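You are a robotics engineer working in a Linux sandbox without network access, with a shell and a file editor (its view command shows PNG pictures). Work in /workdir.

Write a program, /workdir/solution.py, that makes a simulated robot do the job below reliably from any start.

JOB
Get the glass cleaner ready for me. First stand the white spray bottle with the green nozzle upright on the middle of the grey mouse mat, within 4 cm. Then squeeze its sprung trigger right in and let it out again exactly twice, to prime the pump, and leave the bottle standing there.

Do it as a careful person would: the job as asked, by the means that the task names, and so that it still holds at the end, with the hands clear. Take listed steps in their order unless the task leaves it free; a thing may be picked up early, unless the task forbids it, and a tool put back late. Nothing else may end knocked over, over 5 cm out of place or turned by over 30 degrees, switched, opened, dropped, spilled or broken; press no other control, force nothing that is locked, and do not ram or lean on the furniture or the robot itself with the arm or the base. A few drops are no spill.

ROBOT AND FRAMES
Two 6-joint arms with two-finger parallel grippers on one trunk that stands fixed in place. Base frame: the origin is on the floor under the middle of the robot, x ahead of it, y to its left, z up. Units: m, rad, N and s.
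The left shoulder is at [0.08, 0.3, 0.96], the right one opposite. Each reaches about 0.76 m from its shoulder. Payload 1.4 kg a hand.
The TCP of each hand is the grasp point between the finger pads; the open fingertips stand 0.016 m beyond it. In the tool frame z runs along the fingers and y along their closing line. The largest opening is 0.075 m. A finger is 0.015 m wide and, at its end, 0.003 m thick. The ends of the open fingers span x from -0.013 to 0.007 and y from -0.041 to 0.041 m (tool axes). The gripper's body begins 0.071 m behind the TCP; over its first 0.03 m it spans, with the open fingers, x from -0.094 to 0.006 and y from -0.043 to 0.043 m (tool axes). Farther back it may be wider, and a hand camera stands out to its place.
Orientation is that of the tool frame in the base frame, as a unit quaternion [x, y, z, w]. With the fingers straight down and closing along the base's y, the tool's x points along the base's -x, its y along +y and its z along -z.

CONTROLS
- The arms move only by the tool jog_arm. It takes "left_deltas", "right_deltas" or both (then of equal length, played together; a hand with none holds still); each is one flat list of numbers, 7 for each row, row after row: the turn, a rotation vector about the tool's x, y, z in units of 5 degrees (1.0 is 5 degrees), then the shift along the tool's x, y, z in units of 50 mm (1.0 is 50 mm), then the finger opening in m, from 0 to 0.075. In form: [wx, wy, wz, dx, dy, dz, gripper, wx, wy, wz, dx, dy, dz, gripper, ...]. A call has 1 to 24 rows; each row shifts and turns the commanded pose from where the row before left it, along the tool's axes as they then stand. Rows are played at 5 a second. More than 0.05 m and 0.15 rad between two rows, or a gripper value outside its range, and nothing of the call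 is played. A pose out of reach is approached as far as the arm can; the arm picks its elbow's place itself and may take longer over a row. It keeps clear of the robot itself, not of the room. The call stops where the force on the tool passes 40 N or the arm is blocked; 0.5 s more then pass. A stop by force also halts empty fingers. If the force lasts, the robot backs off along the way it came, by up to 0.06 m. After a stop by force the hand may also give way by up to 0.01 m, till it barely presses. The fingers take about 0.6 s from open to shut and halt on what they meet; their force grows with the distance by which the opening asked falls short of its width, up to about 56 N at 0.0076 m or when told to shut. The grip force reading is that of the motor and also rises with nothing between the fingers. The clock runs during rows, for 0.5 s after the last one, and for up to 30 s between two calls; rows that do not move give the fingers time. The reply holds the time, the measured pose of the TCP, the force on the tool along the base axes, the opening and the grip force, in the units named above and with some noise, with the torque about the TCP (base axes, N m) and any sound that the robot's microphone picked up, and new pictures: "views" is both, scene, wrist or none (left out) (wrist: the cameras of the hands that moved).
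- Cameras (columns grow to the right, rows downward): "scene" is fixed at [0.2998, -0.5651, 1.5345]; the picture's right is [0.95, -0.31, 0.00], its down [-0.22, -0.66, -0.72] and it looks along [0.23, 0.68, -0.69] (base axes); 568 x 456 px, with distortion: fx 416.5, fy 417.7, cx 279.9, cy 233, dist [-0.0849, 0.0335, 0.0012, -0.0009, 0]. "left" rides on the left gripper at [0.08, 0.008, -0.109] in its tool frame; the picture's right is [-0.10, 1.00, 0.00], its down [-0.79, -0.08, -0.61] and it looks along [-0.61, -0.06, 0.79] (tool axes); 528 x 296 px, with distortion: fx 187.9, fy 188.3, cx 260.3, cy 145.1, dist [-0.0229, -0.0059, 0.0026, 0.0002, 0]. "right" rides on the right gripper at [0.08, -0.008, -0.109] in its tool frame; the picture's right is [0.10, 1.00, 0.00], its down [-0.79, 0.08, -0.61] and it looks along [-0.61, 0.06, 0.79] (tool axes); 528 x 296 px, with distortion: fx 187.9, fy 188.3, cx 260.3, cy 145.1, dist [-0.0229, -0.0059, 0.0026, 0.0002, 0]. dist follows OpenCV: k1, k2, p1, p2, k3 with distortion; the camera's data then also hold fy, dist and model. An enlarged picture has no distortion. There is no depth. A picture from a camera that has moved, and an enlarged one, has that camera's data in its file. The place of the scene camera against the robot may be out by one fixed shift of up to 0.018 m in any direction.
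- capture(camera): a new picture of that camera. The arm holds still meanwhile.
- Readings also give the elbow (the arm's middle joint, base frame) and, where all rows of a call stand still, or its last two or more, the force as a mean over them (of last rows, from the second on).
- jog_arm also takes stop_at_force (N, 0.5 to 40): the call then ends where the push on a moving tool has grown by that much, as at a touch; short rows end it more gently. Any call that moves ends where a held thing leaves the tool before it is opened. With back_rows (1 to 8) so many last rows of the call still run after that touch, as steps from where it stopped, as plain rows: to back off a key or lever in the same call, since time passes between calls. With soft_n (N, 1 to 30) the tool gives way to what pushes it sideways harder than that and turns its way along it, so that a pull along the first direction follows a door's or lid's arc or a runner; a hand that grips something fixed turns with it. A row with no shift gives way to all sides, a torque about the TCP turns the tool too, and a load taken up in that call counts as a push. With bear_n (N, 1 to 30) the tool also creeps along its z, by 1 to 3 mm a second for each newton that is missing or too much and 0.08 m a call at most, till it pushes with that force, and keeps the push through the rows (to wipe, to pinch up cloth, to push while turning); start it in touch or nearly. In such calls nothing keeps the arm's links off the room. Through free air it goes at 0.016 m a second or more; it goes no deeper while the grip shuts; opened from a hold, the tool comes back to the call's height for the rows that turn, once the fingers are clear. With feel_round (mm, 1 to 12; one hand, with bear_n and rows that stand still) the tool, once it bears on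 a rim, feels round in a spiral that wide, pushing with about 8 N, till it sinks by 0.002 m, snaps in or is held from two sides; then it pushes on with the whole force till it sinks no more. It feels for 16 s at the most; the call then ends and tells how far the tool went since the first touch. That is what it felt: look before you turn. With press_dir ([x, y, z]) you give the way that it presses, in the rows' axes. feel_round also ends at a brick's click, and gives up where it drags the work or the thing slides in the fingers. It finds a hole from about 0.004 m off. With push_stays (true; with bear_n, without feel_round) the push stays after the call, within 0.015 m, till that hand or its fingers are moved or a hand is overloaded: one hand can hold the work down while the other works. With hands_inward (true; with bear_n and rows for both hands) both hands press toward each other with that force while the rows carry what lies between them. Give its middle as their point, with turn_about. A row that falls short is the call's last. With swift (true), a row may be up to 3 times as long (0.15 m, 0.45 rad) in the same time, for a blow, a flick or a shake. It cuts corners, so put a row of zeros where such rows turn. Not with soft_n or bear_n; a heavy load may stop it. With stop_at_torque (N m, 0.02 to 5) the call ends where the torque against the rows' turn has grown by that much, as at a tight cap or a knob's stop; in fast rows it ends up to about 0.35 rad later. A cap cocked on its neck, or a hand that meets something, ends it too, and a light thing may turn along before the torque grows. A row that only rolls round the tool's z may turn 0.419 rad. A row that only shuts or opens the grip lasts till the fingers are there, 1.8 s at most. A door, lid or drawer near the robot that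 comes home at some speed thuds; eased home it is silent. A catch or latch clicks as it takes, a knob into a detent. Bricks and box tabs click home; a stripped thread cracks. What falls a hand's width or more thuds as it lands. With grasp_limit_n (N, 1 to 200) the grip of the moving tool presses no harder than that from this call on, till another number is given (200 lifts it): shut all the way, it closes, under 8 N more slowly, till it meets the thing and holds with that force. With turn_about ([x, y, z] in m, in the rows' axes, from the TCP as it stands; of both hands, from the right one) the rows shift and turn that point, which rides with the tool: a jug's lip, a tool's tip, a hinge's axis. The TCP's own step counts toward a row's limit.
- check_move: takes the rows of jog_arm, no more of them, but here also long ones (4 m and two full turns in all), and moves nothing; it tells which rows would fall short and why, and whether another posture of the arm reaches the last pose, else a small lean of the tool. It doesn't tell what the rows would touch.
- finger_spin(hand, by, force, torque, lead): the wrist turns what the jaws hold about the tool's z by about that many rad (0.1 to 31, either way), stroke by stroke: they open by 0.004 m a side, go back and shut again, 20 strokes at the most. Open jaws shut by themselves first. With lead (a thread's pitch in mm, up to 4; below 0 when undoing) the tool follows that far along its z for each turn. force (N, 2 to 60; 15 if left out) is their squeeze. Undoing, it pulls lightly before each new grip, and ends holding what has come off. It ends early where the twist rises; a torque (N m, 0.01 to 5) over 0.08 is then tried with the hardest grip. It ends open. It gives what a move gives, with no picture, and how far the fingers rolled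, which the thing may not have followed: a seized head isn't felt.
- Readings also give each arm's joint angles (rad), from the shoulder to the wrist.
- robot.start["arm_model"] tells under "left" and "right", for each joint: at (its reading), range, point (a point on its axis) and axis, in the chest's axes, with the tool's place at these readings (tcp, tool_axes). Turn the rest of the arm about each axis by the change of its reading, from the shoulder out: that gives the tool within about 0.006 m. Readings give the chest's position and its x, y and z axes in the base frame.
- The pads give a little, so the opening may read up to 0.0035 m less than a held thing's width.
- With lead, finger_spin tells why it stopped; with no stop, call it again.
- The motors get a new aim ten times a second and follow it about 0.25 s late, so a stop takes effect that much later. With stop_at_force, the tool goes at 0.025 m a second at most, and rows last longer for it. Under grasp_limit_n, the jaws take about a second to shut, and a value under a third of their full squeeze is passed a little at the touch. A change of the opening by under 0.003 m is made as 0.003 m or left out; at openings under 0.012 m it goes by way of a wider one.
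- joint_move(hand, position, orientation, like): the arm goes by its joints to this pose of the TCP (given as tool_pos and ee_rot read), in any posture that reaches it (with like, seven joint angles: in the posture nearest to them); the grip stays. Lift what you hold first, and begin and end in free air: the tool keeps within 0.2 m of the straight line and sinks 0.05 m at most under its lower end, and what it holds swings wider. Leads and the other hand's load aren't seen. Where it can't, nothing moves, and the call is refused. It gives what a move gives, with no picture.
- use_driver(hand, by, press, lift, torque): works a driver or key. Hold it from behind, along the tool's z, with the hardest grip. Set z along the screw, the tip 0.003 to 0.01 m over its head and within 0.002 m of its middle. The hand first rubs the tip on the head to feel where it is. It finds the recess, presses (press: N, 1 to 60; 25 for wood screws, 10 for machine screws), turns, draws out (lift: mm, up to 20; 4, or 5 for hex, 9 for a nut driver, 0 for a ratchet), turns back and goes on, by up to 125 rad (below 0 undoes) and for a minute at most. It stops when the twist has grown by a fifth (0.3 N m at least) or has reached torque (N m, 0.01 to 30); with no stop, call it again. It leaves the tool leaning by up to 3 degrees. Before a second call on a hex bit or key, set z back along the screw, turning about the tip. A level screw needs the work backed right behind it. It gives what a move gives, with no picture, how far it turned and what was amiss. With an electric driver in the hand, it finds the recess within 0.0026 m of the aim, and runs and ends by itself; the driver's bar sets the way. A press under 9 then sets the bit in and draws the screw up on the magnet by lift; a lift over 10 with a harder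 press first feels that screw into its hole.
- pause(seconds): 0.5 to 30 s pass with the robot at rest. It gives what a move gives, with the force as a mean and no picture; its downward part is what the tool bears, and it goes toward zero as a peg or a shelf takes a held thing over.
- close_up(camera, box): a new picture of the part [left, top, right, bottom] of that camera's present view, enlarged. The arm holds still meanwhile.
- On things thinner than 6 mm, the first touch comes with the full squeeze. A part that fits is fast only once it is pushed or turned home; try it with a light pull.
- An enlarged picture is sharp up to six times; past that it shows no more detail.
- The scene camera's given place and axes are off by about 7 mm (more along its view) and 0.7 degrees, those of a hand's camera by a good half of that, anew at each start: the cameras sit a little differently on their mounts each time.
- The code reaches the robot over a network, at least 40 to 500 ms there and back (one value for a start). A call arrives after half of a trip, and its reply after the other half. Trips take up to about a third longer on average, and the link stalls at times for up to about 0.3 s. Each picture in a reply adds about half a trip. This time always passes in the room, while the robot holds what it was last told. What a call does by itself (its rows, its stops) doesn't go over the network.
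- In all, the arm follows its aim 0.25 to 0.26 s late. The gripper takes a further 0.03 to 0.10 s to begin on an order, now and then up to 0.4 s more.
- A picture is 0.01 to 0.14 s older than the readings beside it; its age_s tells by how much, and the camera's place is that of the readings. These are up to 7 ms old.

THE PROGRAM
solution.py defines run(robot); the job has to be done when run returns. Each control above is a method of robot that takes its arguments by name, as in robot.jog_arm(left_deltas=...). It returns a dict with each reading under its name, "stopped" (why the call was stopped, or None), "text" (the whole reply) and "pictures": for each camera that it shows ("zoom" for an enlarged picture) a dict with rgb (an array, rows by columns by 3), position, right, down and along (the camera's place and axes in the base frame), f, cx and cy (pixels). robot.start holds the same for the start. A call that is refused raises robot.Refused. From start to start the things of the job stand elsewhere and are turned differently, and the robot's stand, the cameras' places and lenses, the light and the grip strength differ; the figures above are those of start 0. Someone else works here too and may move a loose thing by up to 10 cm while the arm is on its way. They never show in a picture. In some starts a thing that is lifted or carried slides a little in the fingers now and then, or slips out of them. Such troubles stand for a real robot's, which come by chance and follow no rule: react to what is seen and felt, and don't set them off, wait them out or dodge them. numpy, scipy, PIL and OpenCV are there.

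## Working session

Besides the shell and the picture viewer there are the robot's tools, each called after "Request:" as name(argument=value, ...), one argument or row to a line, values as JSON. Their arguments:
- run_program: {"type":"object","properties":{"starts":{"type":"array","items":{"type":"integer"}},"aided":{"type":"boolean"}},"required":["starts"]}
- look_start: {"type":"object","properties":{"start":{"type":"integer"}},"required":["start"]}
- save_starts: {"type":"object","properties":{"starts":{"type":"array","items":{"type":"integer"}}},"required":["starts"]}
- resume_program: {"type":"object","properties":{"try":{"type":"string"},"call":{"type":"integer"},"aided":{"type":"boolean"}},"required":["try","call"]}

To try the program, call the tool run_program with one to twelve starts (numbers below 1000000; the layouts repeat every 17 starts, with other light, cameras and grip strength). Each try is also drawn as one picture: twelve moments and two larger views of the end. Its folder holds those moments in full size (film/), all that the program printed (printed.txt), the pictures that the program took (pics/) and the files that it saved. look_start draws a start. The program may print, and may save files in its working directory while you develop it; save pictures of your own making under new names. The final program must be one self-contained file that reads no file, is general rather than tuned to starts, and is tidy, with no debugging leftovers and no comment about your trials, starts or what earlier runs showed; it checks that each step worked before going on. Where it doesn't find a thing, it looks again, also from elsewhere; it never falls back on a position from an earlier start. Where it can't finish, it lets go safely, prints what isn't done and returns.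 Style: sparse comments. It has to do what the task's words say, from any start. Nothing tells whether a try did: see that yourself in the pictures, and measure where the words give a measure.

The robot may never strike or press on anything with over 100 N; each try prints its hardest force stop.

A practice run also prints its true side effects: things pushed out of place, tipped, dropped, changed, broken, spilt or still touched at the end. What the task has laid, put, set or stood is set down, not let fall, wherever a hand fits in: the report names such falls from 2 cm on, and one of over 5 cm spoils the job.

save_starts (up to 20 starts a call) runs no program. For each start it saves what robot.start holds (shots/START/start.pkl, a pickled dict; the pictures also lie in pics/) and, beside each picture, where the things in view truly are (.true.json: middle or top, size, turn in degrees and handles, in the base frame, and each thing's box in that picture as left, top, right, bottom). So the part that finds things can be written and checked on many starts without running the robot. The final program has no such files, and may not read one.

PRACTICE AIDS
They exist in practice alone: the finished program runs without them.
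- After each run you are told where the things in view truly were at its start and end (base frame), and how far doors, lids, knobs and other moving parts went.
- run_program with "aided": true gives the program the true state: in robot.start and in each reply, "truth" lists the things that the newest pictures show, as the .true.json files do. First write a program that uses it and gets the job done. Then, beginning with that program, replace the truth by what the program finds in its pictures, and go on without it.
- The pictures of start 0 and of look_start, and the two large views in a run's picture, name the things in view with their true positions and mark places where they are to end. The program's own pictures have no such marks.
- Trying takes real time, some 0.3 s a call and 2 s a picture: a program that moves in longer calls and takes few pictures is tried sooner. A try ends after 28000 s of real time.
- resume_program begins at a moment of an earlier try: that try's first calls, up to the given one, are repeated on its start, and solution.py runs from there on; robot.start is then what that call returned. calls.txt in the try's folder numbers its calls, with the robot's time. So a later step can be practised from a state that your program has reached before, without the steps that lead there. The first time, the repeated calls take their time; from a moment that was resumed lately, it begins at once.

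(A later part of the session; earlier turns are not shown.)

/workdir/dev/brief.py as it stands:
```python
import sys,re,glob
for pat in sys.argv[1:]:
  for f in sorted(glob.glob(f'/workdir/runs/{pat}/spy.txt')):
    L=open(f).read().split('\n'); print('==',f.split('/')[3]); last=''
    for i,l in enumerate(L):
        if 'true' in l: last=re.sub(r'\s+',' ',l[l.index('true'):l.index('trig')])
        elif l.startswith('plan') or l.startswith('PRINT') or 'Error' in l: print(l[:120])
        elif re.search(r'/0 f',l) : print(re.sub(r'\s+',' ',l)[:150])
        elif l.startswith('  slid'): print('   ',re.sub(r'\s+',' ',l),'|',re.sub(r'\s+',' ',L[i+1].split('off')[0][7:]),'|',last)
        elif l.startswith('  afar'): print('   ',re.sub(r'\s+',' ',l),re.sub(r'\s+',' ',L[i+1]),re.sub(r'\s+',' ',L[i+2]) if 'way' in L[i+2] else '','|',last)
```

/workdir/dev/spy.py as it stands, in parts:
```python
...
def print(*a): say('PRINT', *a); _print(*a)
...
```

```bash
cd /workdir; python3 dev/brief.py '024_start*' | cut -c1-260 | head -120; head -60 runs/024_start75/spy.txt | cut -c1-220
```

```text
== 024_start69
     afar 0.82 [ 630.7 -100.8 803. ] -5  mat 0.97 [484.4 190.9 802.6] 89  | true [654. -92. 935.] yaw -6.0 tilt 0 
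plan right grip 55 turn -30 from [ 630.7 -100.8  803. ] -5
     afar 0.66 [ 629.3 -101.2 803. ] -6  mat 1.14 [484.5 190.9 802.5] 88  way [-146.2 291.7 -0. ] | true [654. -92. 935.] yaw -6.0 tilt 0 
plan right grip 55 turn -30 from [649.3 -86.8 816.2] -8
#14 t34 r n2 p [648.3 -91.2 998.3] F [-4.5 -1.4 0.6] w30.4/0 f58 
     slid 0.74 hand [ 5.1 -0.3 181. ] yaw 48.4 pitch -5.6 roll -1.7 | foot [644.4 -89.2 817.3] tilt [2.2 0.6]  | true [656. -92. 936.] yaw 0.0 tilt 2 
#16 t38 r n5 p [648.9 -90.8 999.7] F [-6.5 -2.3 -1.8] w30.4/0 f58 
#17 t44 r n24 p [ 495.7 201.1 1012.5] F [-3.5 -7. 0.1] w29.7/0 f58 
     slid 0.73 hand [ 7.3 -0.1 184.9] yaw 45.7 pitch -11.3 roll -0.2 | foot [485.6 195.1 827.9] tilt [5.3 2.6]  | true [505. 196. 940.] yaw -28.0 tilt 6 
#19 t48 r n4 p [ 480.7 193.5 1010. ] F [1. 0.9 0.3] w29.7/0 f57 
     slid 0.66 hand [ 7.5 -0.3 185. ] yaw 45.5 pitch -11.4 roll -0.3 | foot [483.6 195.5 824.9] tilt [1.3 0.1]  | true [495. 190. 939.] yaw -29.0 tilt 2 
     afar 0.89 [475.7 185.6 803. ] -29  mat 0.84 [484.2 191.6 802.8] 88  way [ 8.5 6. -0. ] | true [495. 190. 939.] yaw -29.0 tilt 2 
     afar 0.92 [473.1 178.1 803. ] -28  mat 0.95 [484.8 191.2 802.7] 88  | true [494. 186. 938.] yaw -28.0 tilt 0 
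     afar 0.50 [516.9 181.2 803. ] 29  mat 0.76 [484.6 190.8 802.8] 89  way [11.7 13.1 -0. ] | true [494. 186. 938.] yaw -28.0 tilt 0 
     afar 0.92 [474.5 176. 803. ] -30  mat 0.95 [485. 191.1 802.7] 88  | true [495. 184. 938.] yaw -31.0 tilt 0 
PRINT Done: the bottle stands on the middle of the mat and its pump is primed.
== 024_start71
     afar 0.87 [ 690.5 -100.7 803. ] 31  mat 0.97 [498.5 107.4 802.3] 105  | true [ 692. -116. 935.] yaw 30.0 tilt 0 
plan right grip -45 turn 60 from [ 690.5 -100.7  803. ] 31
     afar 0.85 [ 690.6 -100.6 803. ] 31  mat 1.14 [498.5 107.5 802.3] 105  way [-192.1 208.1 -0. ] | true [ 692. -116. 935.] yaw 30.0 tilt 0 
plan right grip -45 turn 70 from [ 694.5 -117.3  802. ] 28
#15 t40 r n2 p [ 690.5 -116. 983.3] F [-3.6 -1.3 1.5] w30.4/0 f60 
     slid 0.70 hand [ 4.3 -0.2 180.6] yaw -42.5 pitch -4.7 roll 0.6 | foot [ 692.8 -117.1 802.7] tilt [0.6 0. ]  | true [ 692. -116. 935.] yaw 29.0 tilt 0 
#17 t44 r n5 p [ 690.8 -116.5 984.5] F [-9.2 -4.5 -1.7] w30.4/0 f59 
#18 t49 r n24 p [500.1 87.9 991.7] F [0.6 0. 0.5] w30.4/0 f59 
     slid 0.72 hand [ 3. -0.2 181.2] yaw -42.4 pitch -7.3 roll 0.2 | foot [496.4 85.9 810.5] tilt [1.7 1.4]  | true [495. 87. 940.] yaw 99.0 tilt 3 
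#20 t53 r n4 p [496.4 83.3 989.6] F [-0.3 -1. 1. ] w30.4/0 f59 
     slid 0.69 hand [ 3.3 -0.2 180.9] yaw -42.6 pitch -7.5 roll 0.2 | foot [496.2 85.4 808.7] tilt [0.6 0.2]  | true [492. 84. 939.] yaw 99.0 tilt 1 
     afar 0.86 [496.8 93.1 803. ] 99  mat 1.00 [498.3 107.2 802.4] 105  way [ 1.5 14.2 -0. ] | true [492. 84. 939.] yaw 99.0 tilt 1 
#23 t60 r n5 p [496.7 82.8 991. ] F [-1.9 -1.3 -3.1] w30.4/0 f59 
#24 t65 r n24 p [497.3 97.8 991.5] F [ 0.1 -0.7 0.4] w30.4/0 f59 
     slid 0.69 hand [ 3.8 -0.2 180.4] yaw -43.0 pitch -8.6 roll 0.2 | foot [494.8 98.6 811.1] tilt [1.4 0.8]  | true [493. 97. 939.] yaw 100.0 tilt 2 
#26 t70 r n5 p [494.8 95.3 989.8] F [-0.5 -1.3 2.2] w30.4/0 f59 
     slid 0.69 hand [ 3.3 -0.2 181. ] yaw -42.9 pitch -8.5 roll 0.2 | foot [494.1 97.1 808.8] tilt [0.8 0.3]  | true [491. 96. 939.] yaw 100.0 tilt 1 
     afar 0.87 [495.7 104.6 803. ] 99  mat 1.00 [498.3 107.3 802.4] 105  way [ 2.6 2.7 -0. ] | true [491. 96. 939.] yaw 100.0 tilt 1 
     afar 0.87 [493.6 101.5 803. ] 99  mat 0.99 [498.3 107.3 802.4] 105  | true [490. 94. 938.] yaw 100.0 tilt 0 
     afar 0.87 [493.6 101.6 803. ] 99  mat 0.99 [498.3 107.4 802.4] 105  way [ 4.8 5.8 -0. ] | true [490. 94. 938.] yaw 100.0 tilt 0 
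     afar 0.88 [491.9 101.1 803. ] 100  mat 0.99 [498.3 107.3 802.5] 105  | true [488. 93. 938.] yaw 101.0 tilt 0 
PRINT Done: the bottle stands on the middle of the mat and its pump is primed.
== 024_start72
     afar 0.81 [ 630. -157.7 803. ] -79  mat 0.87 [553. 164.5 803. ] 24  | true [ 627. -145. 935.] yaw -76.0 tilt 0 
plan right grip 90 turn 20 from [ 630.  -157.7  803. ] -79
     afar 0.78 [ 630.1 -158.6 803. ] -78  mat 0.48 [614.3 225.7 803. ] 90  way [-77.1 323.1 0. ] | true [ 627. -146. 935.] yaw -75.0 tilt 0 
plan right grip 90 turn 20 from [ 635.2 -141.4  797. ] -78
#14 t35 r n2 p [ 632.6 -142.7 982.9] F [-4.2 -0.3 -0.4] w31.2/0 f60 
     slid 0.77 hand [ 2.8 -0.3 185.9] yaw 89.3 pitch -4.2 roll -0.0 | foot [ 635.3 -141.9 797. ] tilt [-0. 0.]  | true [ 626. -146. 935.] yaw -75.0 tilt 0 
#16 t40 r n5 p [ 632.9 -142.7 984.5] F [-3.9 -0.2 -2.9] w31.2/0 f60 
#17 t45 r n24 p [564.1 176.4 992.8] F [0.9 0.5 0. ] w31.0/0 f59 
     slid 0.75 hand [ 2.6 -0.3 185. ] yaw 89.4 pitch -5.9 roll -0.1 | foot [560.3 176.3 807.8] tilt [1.8 0.5]  | true [560. 170. 939.] yaw -56.0 tilt 2 
#19 t49 r n5 p [564.6 173.9 991.5] F [0.1 0.5 2.7] w31.0/0 f59 
     slid 0.75 hand [ 2.4 -0.3 184.9] yaw 89.3 pitch -6.5 roll -0.1 | foot [560.6 174.1 806.7] tilt [1.8 0.4]  | true [559. 169. 939.] yaw -56.0 tilt 2 
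     afar 0.74 [567.3 144.2 803. ] -59  mat 0.96 [550.3 170.9 803. ] 25  way [-17. 26.7 -0. ] | true [559. 169. 939.] yaw -56.0 tilt 2 
#22 t58 r n5 p [567. 173.8 993.2] F [-6.2 -5.8 -3. ] w31.0/0 f59 
#23 t63 r n24 p [550.8 195.6 993.8] F [-1.4 -1.1 -0.2] w30.8/0 f58 
     slid 0.76 hand [ 2.6 -0.7 184.8] yaw 90.1 pitch -6.5 roll -0.7 | foot [546.8 196.9 809. ] tilt [1.8 0.2]  | true [547. 188. 939.] yaw -58.0 tilt 3 
#25 t67 r n5 p [550.5 195.1 992.7] F [-2.1 -3.7 -1. ] w30.8/0 f58 
     slid 0.76 hand [ 2.1 -0.7 185.1] yaw 90.1 pitch -7.5 roll -0.7 | foot [545.5 196.3 807.6] tilt [2. 0.1]  | true [547. 188. 939.] yaw -58.0 tilt 2 
#27 t71 r n2 p [546.4 194. 991.9] F [2.8 2.4 2.2] w30.8/0 f58 
     slid 0.77 hand [ 2. -0.7 185. ] yaw 90.2 pitch -7.9 roll -0.7 | foot [545. 196.9 806.9] tilt [ 0.9 -0.4]  | true [543. 187. 939.] yaw -58.0 tilt 1 
     afar 0.81 [551.1 164.6 803. ] -62  mat 1.00 [553.2 164.7 803.1] 24  way [2. 0. 0.] | true [543. 187. 939.] yaw -58.0 tilt 1 
     afar 0.86 [549.1 159.3 803. ] -62  mat 1.02 [550.5 170.6 802.9] 24  | true [542. 184. 938.] yaw -59.0 tilt 0 
     afar 0.66 [550. 157.8 803. ] -63  mat 1.01 [550.5 170.7 803. ] 24  way [ 1.4 11.4 -0. ] | true [542. 184. 938.] yaw -59.0 tilt 0 
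     afar 0.86 [548.3 156.6 803. ] -64  mat 1.02 [550.5 170.6 802.9] 24  | true [541. 182. 938.] yaw -61.0 tilt 0 
PRINT Done: the bottle stands on the middle of the mat and its pump is primed.
== 024_start73
     afar 0.87 [681.3 -78.2 803. ] -37  mat 0.97 [488. 147.1 802.6] 73  | true [692. -49. 935.] yaw -36.0 tilt 0 
plan right grip 80 turn -10 from [681.3 -78.2 803. ] -37
     afar 0.67 [680.4 -79.1 803. ] -36  mat 0.73 [490.4 145.7 803. ] 73  way [-193.4 225.3 -0. ] | true [692. -49. 935.] yaw -36.0 tilt 0 
plan right grip 80 turn -10 from [678.1 -42.3 823.3] -35
#14 t42 r n2 p [ 675.5 -46.2 1008.2] F [-4.9 -2. 1.5] w31.9/0 f60 
     slid 0.70 hand [ 3.6 -0.8 185.9] yaw 80.2 pitch -3.5 roll -0.5 | foot [678. -42.3 822.3] tilt [-0.1 -0.2]  | true [692. -49. 935.] yaw -36.0 tilt 0 
#16 t47 r n5 p [ 677. -46.4 1010.5] F [-3.8 -0.5 -2.5] w31.9/0 f60 
#17 t53 r n24 p [ 487.3 182.4 1021.2] F [0.9 1.2 1.7] w32.0/0 f60 
     slid 0.67 hand [ 0.1 -0.6 191.3] yaw 82.0 pitch -5.5 roll -0.6 | foot [481.9 183.9 829.9] tilt [ 1.5 -0.3]  | true [500. 175. 939.] yaw -48.0 tilt 2 
#19 t58 r n4 p [ 484.9 183.7 1020. ] F [1.5 0.4 3.1] w31.9/0 f60 
     slid 0.68 hand [ 0.1 -0.6 191.2] yaw 82.0 pitch -5.5 roll -0.7 | foot [480.1 184.7 828.9] tilt [ 1.4 -0.1]  | true [500. 175. 939.] yaw -48.0 tilt 2 
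     afar 0.77 [499.2 151.2 803. ] -47  mat 0.92 [489.5 152.8 802.7] 73  way [-9.7 1.5 -0. ] | true [500. 175. 939.] yaw -48.0 tilt 2 
     afar 0.89 [493.4 143.2 803. ] -54  mat 0.98 [489.6 152.7 802.6] 73  | true [495. 172. 938.] yaw -52.0 tilt 0 
     afar 0.62 [511.1 150.6 803. ] -79  mat 0.94 [489.3 152.7 802.8] 73  way [-4.1 9.6 -0. ] | true [495. 172. 938.] yaw -52.0 tilt 0 
     afar 0.90 [492.6 142.2 803. ] -56  mat 0.98 [489.6 152.7 802.6] 73  | true [494. 171. 938.] yaw -54.0 tilt 0 
PRINT Done: the bottle stands on the middle of the mat and its pump is primed.
== 024_start74
     afar 0.86 [ 751. -152.7 803. ] 93  mat 0.96 [449.8 -14.3 802.8] 92  | true [ 752. -185. 935.] yaw 94.0 tilt 0 
plan right grip -80 turn 0 from [ 751.  -152.7  803. ] 93
     afar 0.85 [ 750.9 -151.5 803. ] 94  mat 1.14 [449.8 -14.3 802.7] 92  way [-301. 137.2 -0. ] | true [ 752. -185. 935.] yaw 94.0 tilt 0 
plan right grip -80 turn 0 from [ 757.7 -184.2  802.9] 94
#15 t33 r n2 p [ 754.7 -185. 988.7] F [-4.4 -1.9 1.6] w32.0/0 f58 
     slid 0.76 hand [ 3.7 0.1 185.4] yaw -79.5 pitch -2.7 roll 0.5 | foot [ 760.5 -184.7 803.4] tilt [-0.7 0.1]  | true [ 752. -185. 935.] yaw 94.0 tilt 0 
#17 t38 r n6 p [ 754.9 -185.1 990.8] F [-3.9 -1.2 -3.9] w32.0/0 f58 
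#18 t43 r n24 p [457.1 -51.1 992.8] F [-0.9 -1.1 2.7] w32.0/0 f58 
     slid 0.71 hand [ 2.1 -0. 185.4] yaw -79.7 pitch -6.4 roll -0.0 | foot [446.3 -51.9 807.7] tilt [4. 0.4]  | true [451. -52. 939.] yaw 92.0 tilt 3 
#20 t47 r n4 p [446. -53.3 991. ] F [ 0.2 -1.4 3.6] w32.0/0 f58 
     slid 0.70 hand [ 1.7 -0.1 185.5] yaw -79.5 pitch -5.9 roll 0.0 | foot [446. -52.2 805.4] tilt [ 0.5 -0.2]  | true [443. -53. 938.] yaw 91.0 tilt 0 
     afar 0.88 [447.9 -26.2 803. ] 90  mat 1.00 [449.8 -14.5 802.8] 92  way [ 1.9 11.8 -0. ] | true [443. -53. 938.] yaw 91.0 tilt 0 
     afar 0.88 [447.5 -27. 803. ] 89  mat 0.99 [449.7 -14.5 802.8] 92  | true [443. -54. 938.] yaw 91.0 tilt 0 
     afar 0.84 [448.3 -27.1 803. ] 90  mat 0.97 [449.7 -14.7 802.8] 92  way [ 1.4 12.4 -0. ] | true [443. -54. 938.] yaw 91.0 tilt 0 
     afar 0.90 [445. -21.9 803. ] 93  mat 0.99 [449.6 -14.5 802.8] 92  | true [440. -49. 938.] yaw 94.0 tilt 0 
PRINT Done: the bottle stands on the middle of the mat and its pump is primed.
== 024_start75
     afar 0.92 [724.8 -91.4 803. ] -26  mat 0.91 [516.6 116.3 802.7] 144  | true [ 711. -118. 935.] yaw -25.0 tilt 0 
plan right grip 70 turn -20 from [724.8 -91.4 803. ] -26
     afar 0.89 [724.8 -91.1 803. ] -26  mat 1.09 [517.7 117.9 802.8] 144  way [-207.1 209.1 -0. ] | true [ 711. -118. 935.] yaw -25.0 tilt 0 
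plan right grip 70 turn -20 from [ 709.7 -110.9  811.4] -27
#14 t33 r n2 p [ 706.5 -114.8 995. ] F [-4.2 -1.8 0.3] w31.7/0 f52 
     slid 0.71 hand [ 3.9 -0.3 185. ] yaw 69.9 pitch -4.1 roll 0.1 | foot [ 708.7 -112.1 809.9] tilt [0.1 0.1]  | true [ 711. -118. 935.] yaw -25.0 tilt 0 
#16 t37 r n5 p [ 706.6 -114.7 996.7] F [-4.9 -1.3 -1.9] w31.7/0 f52 
#17 t42 r n24 p [ 502.8 99.3 1021.5] F [ 1.5 -0.1 2.9] w33.3/0 f52 
     slid 0.59 hand [ 6.6 -0.5 205.8] yaw 89.4 pitch -17.8 roll -3.3 | foot [467.9 103.8 818.7] tilt [11.3 -0.3]  | true [496. 98. 941.] yaw -65.0 tilt 12 
#19 t58 r n7 p [ 466.5 103.6 1020. ] F [ 0.7 -0.1 1.8] w33.0/0 f52 
     slid 0.63 hand [ 6.4 -0.4 205.6] yaw 89.5 pitch -18.8 roll -3.2 | foot [463.8 103.8 814.4] tilt [2.3 0.8]  | true [473. 101. 939.] yaw -66.0 tilt 3 
#21 t76 r n3 p [ 459.1 100.3 1019.6] F [ 0.8 -0.4 2.1] w33.0/0 f52 
     slid 0.63 hand [ 6.5 -0.5 205.4] yaw 89.9 pitch -18.8 roll -3.1 | foot [464.5 103.8 814.2] tilt [ 0.1 -0.1]  | true [468. 99. 939.] yaw -66.0 tilt 1 
     afar 0.86 [496.7 112.2 803. ] -68  mat 0.94 [515.9 115.2 802.9] 144  way [19.2 3. -0. ] | true [468. 99. 939.] yaw -66.0 tilt 1 
#24 t97 r n4 p [ 463.9 101.1 1021. ] F [-3. -2.5 -2.7] w33.0/0 f52 
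#25 t98 r n24 p [ 464.5 101.5 1021.6] F [-2.4 -3.4 -4.6] w33.0/0 f52 
     slid 0.65 hand [ 6.3 -0.4 205.4] yaw 89.8 pitch -19.4 roll -2.9 | foot [465.2 104.2 816.1] tilt [1.4 0. ]  | true [471. 101. 939.] yaw -67.0 tilt 2 
#27 t116 r n5 p [ 453.1 98.7 1019.7] F [ 5.3 3.6 -2.6] w33.0/0 f52 
     slid 0.67 hand [ 6.8 -0.4 205.4] yaw 88.7 pitch -17.1 roll -2.7 | foot [463.3 105.4 814.5] tilt [-1.1 -1.1]  | true [465. 98. 939.] yaw -68.0 tilt 1 
     afar 0.86 [491.3 108.4 803. ] -67  mat 0.94 [515.9 115. 802.9] 144  way [24.6 6.6 -0. ] | true [465. 98. 939.] yaw -68.0 tilt 1 
#1 t5 l n22 p [ 278.8  612.2 1039.4] F [1.4 1.1 0.2] w74.9/75 f0   
#2 t10 r n22 p [ 280.3 -612.1 1039.2] F [ 2.8 -1.2  1.1] w74.9/75 f0   
#3   true [ 711. -118.  935.] yaw -25.0 tilt 0 trig -0.0 mat [496. 113.]
  afar 0.92 [724.8 -91.4 803. ] -26
  mat 0.91 [516.6 116.3 802.7] 144
plan right grip 70 turn -20 from [724.8 -91.4 803. ] -26
#4   true [ 711. -118.  935.] yaw -25.0 tilt 0 trig -0.0 mat [496. 113.]
  fingers 0.93 [ 5.9 -1.5 -0.4]
#5 t19 r n23 p [ 603.5 -208.3  988.8] F [-7.4  0.5  2.4] w55.9/56 f0   
#6   true [ 711. -118.  935.] yaw -25.0 tilt 0 trig -0.0 mat [496. 113.]
  near 0.73
  locate [ 715.8 -106.   812. ] -27 hand [151.9   2.  176.8] yaw 69.6 pitch -3.6 roll 0.2 lean [0.6 0.7]
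#7 t22 r n6 p [ 638.5 -177.2  998.2] F [-8.8 -1.   0.5] w55.9/56 f0   
#8   true [ 711. -118.  935.] yaw -25.0 tilt 0 trig -0.0 mat [496. 113.]
  track 0.89 hand [ 98.3   2.4 189.4] yaw 70.3 pitch -4.0 roll 0.6
  locate [ 710.7 -110.4  808.8] -26 hand [ 98.3   2.4 189.4] yaw 70.3 pitch -4.0 roll 0.4 lean [0.8 0.9]
#9 t25 r n8 p [ 674.3 -145.1  994.7] F [-7.2 -1.   0.2] w55.9/56 f0   
#10   true [ 711. -118.  935.] yaw -25.0 tilt 0 trig -0.0 mat [496. 113.]
  track 0.78 hand [ 48.4   0.2 185. ] yaw 69.9 pitch -4.4 roll 0.6
  locate [ 709.3 -111.4  809.5] -26 hand [ 48.6   0.1 185.2] yaw 69.9 pitch -4.1 roll 0.5 lean [0.7 1.3]
#11 t28 r n8 p [ 706.5 -116.   995.2] F [-5.1 -1.3  0.8] w55.9/56 f0   
#12   true [ 711. -118.  935.] yaw -25.0 tilt 0 trig -0.0 mat [496. 113.]
  track 0.70 hand [  5.9  -1.4 183.8] yaw 70.7 pitch -4.2 roll 0.4
  locate [ 709.7 -110.9  811.4] -27 hand [  5.9  -1.5 183.8] yaw 70.8 pitch -4.1 roll 0.3 lean [0.8 1.5]
#13   true [ 711. -118.  935.] yaw -25.0 tilt 0 trig -0.0 mat [496. 113.]
  afar 0.89 [724.8 -91.1 803. ] -26
  mat 1.09 [517.7 117.9 802.8] 144
  way [-207.1  209.1   -0. ]
plan right grip 70 turn -20 from [ 709.7 -110.9  811.4] -27
#14 t33 r n2 p [ 706.5 -114.8  995. ] F [-4.2 -1.8  0.3] w31.7/0 f52   
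#15   true [ 711. -118.  935.] yaw -25.0 tilt 0 trig -0.0 mat [496. 113.]
  slid 0.71 hand [  3.9  -0.3 185. ] yaw 69.9 pitch -4.1 roll 0.1
  held foot [ 708.7 -112.1  809.9] tilt [0.1 0.1] off [0. 0. 0.]
#16 t37 r n5 p [ 706.6 -114.7  996.7] F [-4.9 -1.3 -1.9] w31.7/0 f52   
#17 t42 r n24 p [ 502.8   99.3 1021.5] F [ 1.5 -0.1  2.9] w33.3/0 f52   
#18   true [496.  98. 941.] yaw -65.0 tilt 12 trig -0.0 mat [496. 113.]
  slid 0.59 hand [  6.6  -0.5 205.8] yaw 89.4 pitch -17.8 roll -3.3
  held foot [467.9 103.8 818.7] tilt [11.3 -0.3] off [-2.6 -1.9  8.1]
#19 t58 r n7 p [ 466.5  103.6 1020. ] F [ 0.7 -0.1  1.8] w33.0/0 f52   
#20   true [473. 101. 939.] yaw -66.0 tilt 3 trig -0.0 mat [496. 113.]
  slid 0.63 hand [  6.4  -0.4 205.6] yaw 89.5 pitch -18.8 roll -3.2
  held foot [463.8 103.8 814.4] tilt [2.3 0.8] off [-4.4 -3.   4.4]
#21 t76 r n3 p [ 459.1  100.3 1019.6] F [ 0.8 -0.4  2.1] w33.0/0 f52   
#22   true [468.  99. 939.] yaw -66.0 tilt 1 trig -0.0 mat [496. 113.]
  slid 0.63 hand [  6.5  -0.5 205.4] yaw 89.9 pitch -18.8 roll -3.1
  held foot [464.5 103.8 814.2] tilt [ 0.1 -0.1] off [-5.4 -2.5  4.5]
#23   true [468.  99. 939.] yaw -66.0 tilt 1 trig -0.0 mat [496. 113.]
  afar 0.86 [496.7 112.2 803. ] -68
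  mat 0.94 [515.9 115.2 802.9] 144
  way [19.2  3.  -0. ]
#24 t97 r n4 p [ 463.9  101.1 1021. ] F [-3.  -2.5 -2.7] w33.0/0 f52   
#25 t98 r n24 p [ 464.5  101.5 1021.6] F [-2.4 -3.4 -4.6] w33.0/0 f52   
#26   true [471. 101. 939.] yaw -67.0 tilt 2 trig -0.0 mat [496. 113.]
  slid 0.65 hand [  6.3  -0.4 205.4] yaw 89.8 pitch -19.4 roll -2.9
  held foot [465.2 104.2 816.1] tilt [1.4 0. ] off [12.7  1.4 30.8]
#27 t116 r n5 p [ 453.1   98.7 1019.7] F [ 5.3  3.6 -2.6] w33.0/0 f52   
#28   true [465.  98. 939.] yaw -68.0 tilt 1 trig -0.0 mat [496. 113.]
  slid 0.67 hand [  6.8  -0.4 205.4] yaw 88.7 pitch -17.1 roll -2.7
  held foot [463.3 105.4 814.5] tilt [-1.1 -1.1] off [6.4 2.7 1.8]
#29   true [465.  98. 939.] yaw -68.0 tilt 1 trig -0.0 mat [496. 113.]
```

View /workdir/runs/024_start75/film.png

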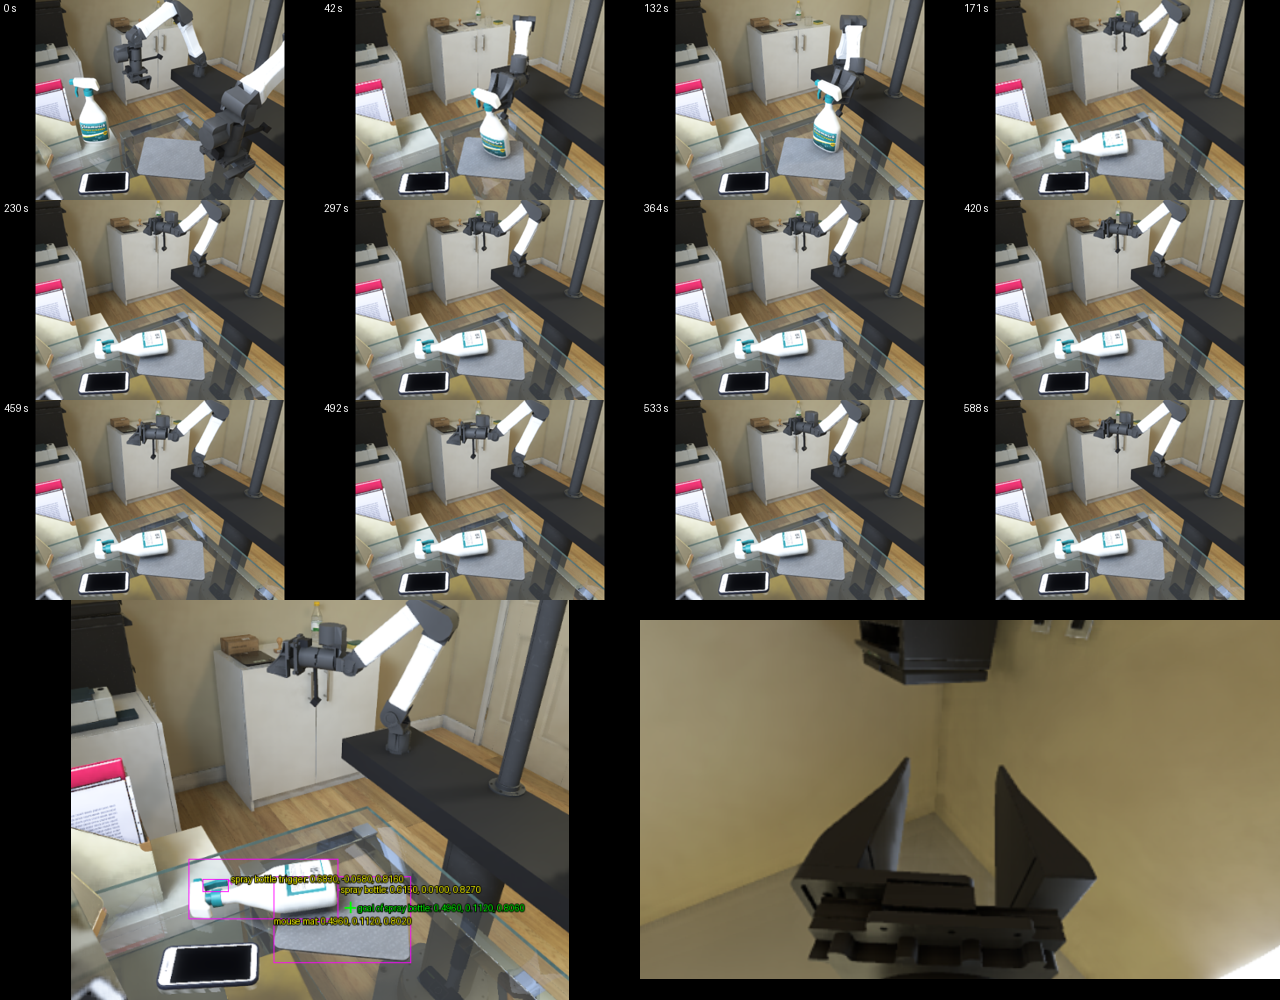

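```bash
cd /workdir; sed -n 60,100p runs/024_start75/spy.txt | cut -c1-220; sed -n 20,40p runs/024_start75/calls.txt | cut -c1-250; python3 - <<'EOF'
import pickle
L=pickle.load(open('/workdir/runs/024_start75/log.pkl','rb'))
for e in L:
    if e.get('n') in (17,19,21,24,25,27,30,31,32,33,34,35,36,37) and e['name']=='jog_arm': print(e['n'], e['r']['text'][:900].replace('\n',' | '),'\n')
EOF
```

```text
#29   true [465.  98. 939.] yaw -68.0 tilt 1 trig -0.0 mat [496. 113.]
  afar 0.86 [491.3 108.4 803. ] -67
  mat 0.94 [515.9 115.  802.9] 144
  way [24.6  6.6 -0. ]
#30 t123 r n4 p [ 450.3   97.1 1020.6] F [ 5.1  4.1 -5.8] w33.0/0 f52   
#31 t124 r n24 p [ 449.8   98.6 1022.6] F [  2.2  -0.7 -10.3] w33.0/0 f52   
#32   true [459.  97. 939.] yaw -68.0 tilt 1 trig -0.0 mat [496. 113.]
  slid 0.65 hand [  6.9  -0.4 205.5] yaw 88.0 pitch -16.2 roll -2.6
  held foot [455.8 102.6 817.1] tilt [ 0.1 -0.3] off [31.5 10.  29.8]
#33 t129 r n6 p [ 417.6   92.1 1021.5] F [ 5.4  7.4 -8.9] w33.0/0 f52   
#34   true [425.  90. 939.] yaw -69.0 tilt 2 trig -0.0 mat [496. 113.]
  slid 0.67 hand [  6.9  -0.3 205.5] yaw 87.9 pitch -16.3 roll -2.6
  held foot [418.   93.8 815.9] tilt [1.7 0.3] off [31.8  7.7  1.1]
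#35   true [425.  90. 939.] yaw -69.0 tilt 2 trig -0.0 mat [496. 113.]
  afar 0.85 [459.1 105.6 803. ] -71
  mat 1.00 [516.  115.2 802.9] 144
  way [56.9  9.6 -0. ]
#36 t138 r n10 p [ 412.1   90.7 1020.2] F [ 1.7  3.  -2.3] w55.4/56 f0   
#37 t139 r n9 p [ 401.1   88.5 1023.1] F [ 2.4  2.5 -4.5] w55.6/56 f0   
#38 t145 r n24 p [ 453.8 -477.  1018.2] F [2.  1.  0.2] w55.6/56 f0   
#39 t148 r n14 p [ 280.7 -613.7 1011.6] F [ 2.  -3.  -0.4] w55.6/56 f0   
#40   true [615.  10. 827.] yaw -113.0 tilt 96 trig -0.0 mat [496. 112.]
  afar 0.41 [748.  182.4 803. ] -77
#41 t151 l n6 p [ 370.2  519.2 1040.3] F [ 2.9  3.3 -0.1] w74.9/75 f0   
#42 t153 r n7 p [ 367.9 -516.3 1033. ] F [-0.7 -0.7 -1.7] w55.6/56 f0   
#43   true [615.  10. 827.] yaw -113.0 tilt 96 trig -0.0 mat [496. 112.]
  afar 0.41 [748.2 182.3 803. ] -74
#44 t158 l n10 p [ 192.8  654.3 1037.4] F [ 0.7 -1.7 -1. ] w74.9/75 f0   
#45 t160 r n10 p [ 192.  -655.4 1039.7] F [-0.5  2.4 -1. ] w55.6/56 f0   
#46   true [615.  10. 827.] yaw -113.0 tilt 96 trig -0.0 mat [496. 112.]
  afar 0.41 [748.1 182.4 803. ] -74
#47 t166 l n21 p [ 356.6  452.4 1113.2] F [-2.8 -0.6 -3.7] w74.9/75 f0   
#48   true [615.  10. 827.] yaw -113.0 tilt 96 trig -0.0 mat [496. 112.]
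#49 t171 l n19 p [ 282.7  611.7 1042.7] F [0.5 0.5 2.1] w74.9/75 f0   
  afar 0.00 None
#50 t176 r n21 p [ 359.7 -453.1 1113.8] F [-4.   0.8 -4.5] w55.6/56 f0   
#51   true [615.  10. 827.] yaw -113.0 tilt 96 trig -0.0 mat [496. 112.]
#52 t180 r n19 p [ 281.8 -611.6 1042.6] F [-1.   0.3  4.2] w55.6/56 f0   
  afar 0.42 [564.7 258.1 803. ] 90
PRINT Starting again: the standing bottle or the mat is not to be seen
#53   true [615.  10. 827.] yaw -113.0 tilt 96 trig -0.0 mat [496. 112.]
20 57.8 s close_up
21 75.5 s jog_arm
22 75.6 s close_up
23 92.6 s capture
24 97.0 s jog_arm
25 97.7 s jog_arm
26 97.8 s close_up
27 115.7 s jog_arm
28 115.7 s close_up
29 117.9 s capture
30 122.6 s jog_arm
31 123.5 s jog_arm
32 123.6 s close_up
33 128.7 s jog_arm
34 128.8 s close_up
35 131.5 s capture
36 138.1 s jog_arm
37 139.2 s jog_arm
38 144.7 s jog_arm
39 148.1 s jog_arm
40 148.1 s capture
17 clock: 42.4 | left_tool_pos: [0.2781, 0.6119, 1.039] | left_ee_rot: [-0.327, 0.63, 0.325, 0.625] | left_wrist_force: [0.7, 0.9, -0.1] | left_wrist_torque: [-0.03, 0.05, 0.01] | left_grip_width: 0.0749 | left_finger_force: 0.0 | left_joint angles: [-0.962, -0.396, 0.0, 2.698, -0.724, 1.569, -0.002] | left_elbow: [0.0129, 0.233, 1.204] | right_tool_pos: [0.5028, 0.0993, 1.0215] | right_ee_rot: [-0.131, 0.639, 0.158, 0.741] | right_wrist_force: [1.5, -0.1, 2.9] | right_wrist_torque: [-0.24, 0.05, 0.02] | right_grip_width: 0.0333 | right_finger_force: 52.2 | right_joint angles: [0.857, 0.576, 0.0, 1.888, -1.059, 2.009, -0.063] | right_elbow: [0.167, -0.1761, 1.1811] | right joints allow a turn about the tool's z of: [2.094, -1.92] | chest position: [0.0001, 0.0001, 0.9599] | chest axes: [[1.0, 0.0, 0.0], [0.0, 1.0, 0.0], [0.0, 0.0, 1.0]] 

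19 clock: 57.8 | left_tool_pos: [0.2779, 0.6118, 1.0387] | left_ee_rot: [-0.327, 0.63, 0.326, 0.625] | left_wrist_force: [0.9, 0.1, 0.5] | left_wrist_torque: [-0.04, 0.05, 0.01] | left_grip_width: 0.0749 | left_finger_force: 0.0 | left_joint angles: [-0.962, -0.396, 0.0, 2.698, -0.724, 1.569, -0.002] | left_elbow: [0.0129, 0.233, 1.204] | right_tool_pos: [0.4665, 0.1036, 1.02] | right_ee_rot: [-0.143, 0.575, 0.136, 0.794] | right_wrist_force: [0.7, -0.1, 1.8] | right_wrist_torque: [-0.02, 0.07, 0.05] | right_grip_width: 0.033 | right_finger_force: 51.8 | right_joint angles: [0.937, 0.639, 0.0, 1.995, -1.41, 2.068, -0.246] | right_elbow: [0.1651, -0.1568, 1.1718] | right joints allow a turn about the tool's z of: [1.396, -1.745] | chest position: [0.0001, 0.0001, 0.9599] | chest axes: [[1.0, 0.0, 0.0], [0.0, 1.0, 0.0], [0.0, 0.0, 1.0]] 

21 clock: 75.5 | left_tool_pos: [0.2778, 0.6117, 1.0386] | left_ee_rot: [-0.327, 0.63, 0.326, 0.625] | left_wrist_force: [1.2, 1.2, -0.4] | left_wrist_torque: [-0.05, 0.03, 0.02] | left_grip_width: 0.0749 | left_finger_force: 0.1 | left_joint angles: [-0.962, -0.396, 0.0, 2.7, -0.724, 1.569, -0.002] | left_elbow: [0.0129, 0.233, 1.204] | right_tool_pos: [0.4591, 0.1003, 1.0196] | right_ee_rot: [-0.138, 0.559, 0.138, 0.806] | right_wrist_force: [0.8, -0.4, 2.1] | right_wrist_torque: [0.05, 0.07, 0.05] | right_grip_width: 0.033 | right_finger_force: 52.5 | right_joint angles: [0.946, 0.656, 0.0, 2.025, -1.504, 2.072, -0.269] | right_elbow: [0.166, -0.1529, 1.1691] | right joints allow a turn about the tool's z of: [0.175, -0.873] | chest position: [0.0001, 0.0001, 0.9599] | chest axes: [[1.0, 0.0, 0.0], [0.0, 1.0, 0.0], [0.0, 0.0, 1.0]] 

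24 clock: 97.0 | left_tool_pos: [0.2777, 0.6117, 1.0385] | left_ee_rot: [-0.327, 0.63, 0.325, 0.625] | left_wrist_force: [0.3, 0.1, 0.2] | left_wrist_torque: [-0.06, 0.03, -0.03] | left_grip_width: 0.0749 | left_finger_force: 0.1 | left_joint angles: [-0.962, -0.396, 0.0, 2.7, -0.726, 1.569, -0.002] | left_elbow: [0.0129, 0.233, 1.204] | right_tool_pos: [0.4639, 0.1011, 1.021] | right_ee_rot: [-0.13, 0.565, 0.132, 0.804] | right_wrist_force: [-3.0, -2.5, -2.7] | right_wrist_torque: [0.07, 0.01, 0.06] | right_grip_width: 0.033 | right_finger_force: 51.7 | right_joint angles: [0.946, 0.66, 0.0, 1.998, -1.475, 2.094, -0.264] | right_elbow: [0.166, -0.1529, 1.1691] | right joints allow a turn about the tool's z of: [0.0, -0.698] | chest position: [0.0001, 0.0001, 0.9599] | chest axes: [[1.0, 0.0, 0.0], [0.0, 1.0, 0.0], [0.0, 0.0, 1.0]] 

25 clock: 97.7 | left_tool_pos: [0.2777, 0.6117, 1.0385] | left_ee_rot: [-0.327, 0.63, 0.326, 0.625] | left_wrist_force: [0.5, 0.6, 1.3] | left_wrist_torque: [-0.03, 0.05, 0.04] | left_grip_width: 0.0749 | left_finger_force: 0.1 | left_joint angles: [-0.962, -0.396, 0.0, 2.7, -0.726, 1.569, -0.002] | left_elbow: [0.0129, 0.233, 1.204] | right_tool_pos: [0.4645, 0.1015, 1.0216] | right_ee_rot: [-0.13, 0.565, 0.132, 0.804] | right_wrist_force: [-2.4, -3.4, -4.6] | right_wrist_torque: [0.09, -0.03, 0.06] | right_grip_width: 0.033 | right_finger_force: 51.9 | right_joint angles: [0.946, 0.658, 0.0, 1.993, -1.468, 2.094, -0.264] | right_elbow: [0.166, -0.1529, 1.1691] | right hand out of reach, approached as far as the arm can: row 1 (row 1: joint 4 at its end (1 is at the shoulder); short by 0.019 m and 0.052 rad) | right joints allow a turn about the tool's z of: [0.349, -1.222] | chest position: [0.0001, 0.0001, 0.9599] | chest axe 

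27 clock: 115.7 | left_tool_pos: [0.2777, 0.6117, 1.0386] | left_ee_rot: [-0.327, 0.63, 0.326, 0.625] | left_wrist_force: [-0.1, 1.1, 0.1] | left_wrist_torque: [-0.06, 0.0, 0.03] | left_grip_width: 0.0749 | left_finger_force: 0.0 | left_joint angles: [-0.962, -0.396, 0.0, 2.7, -0.726, 1.569, -0.002] | left_elbow: [0.013, 0.233, 1.2029] | right_tool_pos: [0.4531, 0.0987, 1.0197] | right_ee_rot: [-0.121, 0.565, 0.126, 0.806] | right_wrist_force: [5.3, 3.6, -2.6] | right_wrist_torque: [-0.05, -0.03, 0.05] | right_grip_width: 0.033 | right_finger_force: 51.7 | right_joint angles: [0.972, 0.653, 0.0, 2.026, -1.511, 2.138, -0.281] | right_elbow: [0.1621, -0.1509, 1.17] | right joints allow a turn about the tool's z of: [0.349, -1.047] | chest position: [0.0001, 0.0001, 0.9599] | chest axes: [[1.0, 0.0, 0.0], [0.0, 1.0, 0.0], [0.0, 0.0, 1.0]] 

30 clock: 122.6 | left_tool_pos: [0.2776, 0.6116, 1.0386] | left_ee_rot: [-0.327, 0.63, 0.326, 0.625] | left_wrist_force: [0.2, -0.1, -0.1] | left_wrist_torque: [-0.02, -0.02, 0.03] | left_grip_width: 0.0749 | left_finger_force: 0.0 | left_joint angles: [-0.962, -0.396, 0.0, 2.7, -0.726, 1.569, -0.002] | left_elbow: [0.013, 0.233, 1.2029] | right_tool_pos: [0.4503, 0.0971, 1.0206] | right_ee_rot: [-0.115, 0.569, 0.122, 0.805] | right_wrist_force: [5.1, 4.1, -5.8] | right_wrist_torque: [0.19, -0.42, -0.03] | right_grip_width: 0.033 | right_finger_force: 52.0 | right_joint angles: [0.979, 0.642, 0.0, 2.033, -1.508, 2.161, -0.283] | right_elbow: [0.1591, -0.1519, 1.1711] | right hand out of reach, approached as far as the arm can: row 3 (row 3: joint 4 at its end (1 is at the shoulder); short by 0.009 m and 0.035 rad) | right joints allow a turn about the tool's z of: [0.349, -1.047] | chest position: [0.0002, 0.0001, 0.9599] | ches 

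31 clock: 123.5 | left_tool_pos: [0.2776, 0.6116, 1.0386] | left_ee_rot: [-0.327, 0.63, 0.326, 0.625] | left_wrist_force: [0.0, 0.0, 0.4] | left_wrist_torque: [0.01, 0.0, -0.01] | left_grip_width: 0.0749 | left_finger_force: 0.0 | left_joint angles: [-0.962, -0.396, 0.0, 2.7, -0.726, 1.569, -0.002] | left_elbow: [0.013, 0.233, 1.2029] | right_tool_pos: [0.4498, 0.0986, 1.0226] | right_ee_rot: [-0.12, 0.582, 0.116, 0.796] | right_wrist_force: [2.2, -0.7, -10.3] | right_wrist_torque: [0.23, -0.36, 0.04] | right_grip_width: 0.033 | right_finger_force: 51.9 | right_joint angles: [0.984, 0.614, 0.0, 2.03, -1.438, 2.173, -0.272] | right_elbow: [0.1551, -0.157, 1.176] | right hand out of reach, approached as far as the arm can: row 2 (row 2: joint 4 at its end (1 is at the shoulder); short by 0.018 m and 0.052 rad) | right joints allow a turn about the tool's z of: [0.349, -1.222] | chest position: [0.0002, 0.0001, 0.9599] | chest axes: 

33 clock: 128.7 | left_tool_pos: [0.2777, 0.6116, 1.0386] | left_ee_rot: [-0.327, 0.63, 0.326, 0.625] | left_wrist_force: [0.9, 0.6, 0.1] | left_wrist_torque: [-0.01, 0.05, 0.0] | left_grip_width: 0.0749 | left_finger_force: 0.0 | left_joint angles: [-0.962, -0.396, 0.0, 2.7, -0.726, 1.569, -0.002] | left_elbow: [0.013, 0.233, 1.2029] | right_tool_pos: [0.4176, 0.0921, 1.0215] | right_ee_rot: [-0.12, 0.594, 0.112, 0.788] | right_wrist_force: [5.4, 7.4, -8.9] | right_wrist_torque: [0.33, -0.51, -0.03] | right_grip_width: 0.033 | right_finger_force: 52.2 | right_joint angles: [1.047, 0.541, 0.0, 2.135, -1.454, 2.246, -0.283] | right_elbow: [0.138, -0.165, 1.1859] | right joints allow a turn about the tool's z of: [0.524, -1.222] | chest position: [0.0002, 0.0001, 0.9599] | chest axes: [[1.0, 0.0, -0.0001], [0.0, 1.0, 0.0], [0.0001, 0.0, 1.0]] 

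36 clock: 138.1 | left_tool_pos: [0.2776, 0.6116, 1.0387] | left_ee_rot: [-0.327, 0.63, 0.326, 0.625] | left_wrist_force: [-0.7, 0.6, 0.0] | left_wrist_torque: [-0.06, 0.03, 0.0] | left_grip_width: 0.0749 | left_finger_force: 0.1 | left_joint angles: [-0.962, -0.396, 0.0, 2.7, -0.726, 1.569, -0.002] | left_elbow: [0.013, 0.233, 1.2029] | right_tool_pos: [0.4121, 0.0907, 1.0202] | right_ee_rot: [-0.125, 0.589, 0.11, 0.791] | right_wrist_force: [1.7, 3.0, -2.3] | right_wrist_torque: [-0.18, -0.01, -0.05] | right_grip_width: 0.0554 | right_finger_force: 0.0 | right_joint angles: [1.058, 0.541, 0.0, 2.155, -1.485, 2.25, -0.302] | right_elbow: [0.137, -0.164, 1.1861] | right hand out of reach, approached as far as the arm can: row 8 (row 8: joint 4 at its end (1 is at the shoulder); short by 0.005 m and 0.017 rad) | right joints allow a turn about the tool's z of: [0.349, -0.873] | chest position: [0.0001, 0.0001, 0.9599] | chest axes 

37 clock: 139.2 | left_tool_pos: [0.2776, 0.6116, 1.0387] | left_ee_rot: [-0.327, 0.63, 0.326, 0.625] | left_wrist_force: [0.1, 0.3, 0.1] | left_wrist_torque: [-0.05, 0.01, 0.02] | left_grip_width: 0.0749 | left_finger_force: 0.0 | left_joint angles: [-0.962, -0.396, 0.0, 2.7, -0.726, 1.569, -0.002] | left_elbow: [0.013, 0.233, 1.2029] | right_tool_pos: [0.4011, 0.0885, 1.0231] | right_ee_rot: [-0.126, 0.591, 0.113, 0.789] | right_wrist_force: [2.4, 2.5, -4.5] | right_wrist_torque: [-0.06, -0.02, 0.0] | right_grip_width: 0.0556 | right_finger_force: 0.1 | right_joint angles: [1.077, 0.508, 0.0, 2.19, -1.487, 2.262, -0.302] | right_elbow: [0.13, -0.1689, 1.1911] | right hand out of reach, approached as far as the arm can: row 3 (row 3: joint 4 at its end (1 is at the shoulder); short by 0.014 m and 0.017 rad) | right joints allow a turn about the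 tool's z of: [0.349, -0.873] | chest position: [0.0001, 0.0001, 0.9599] | chest axes: 
```

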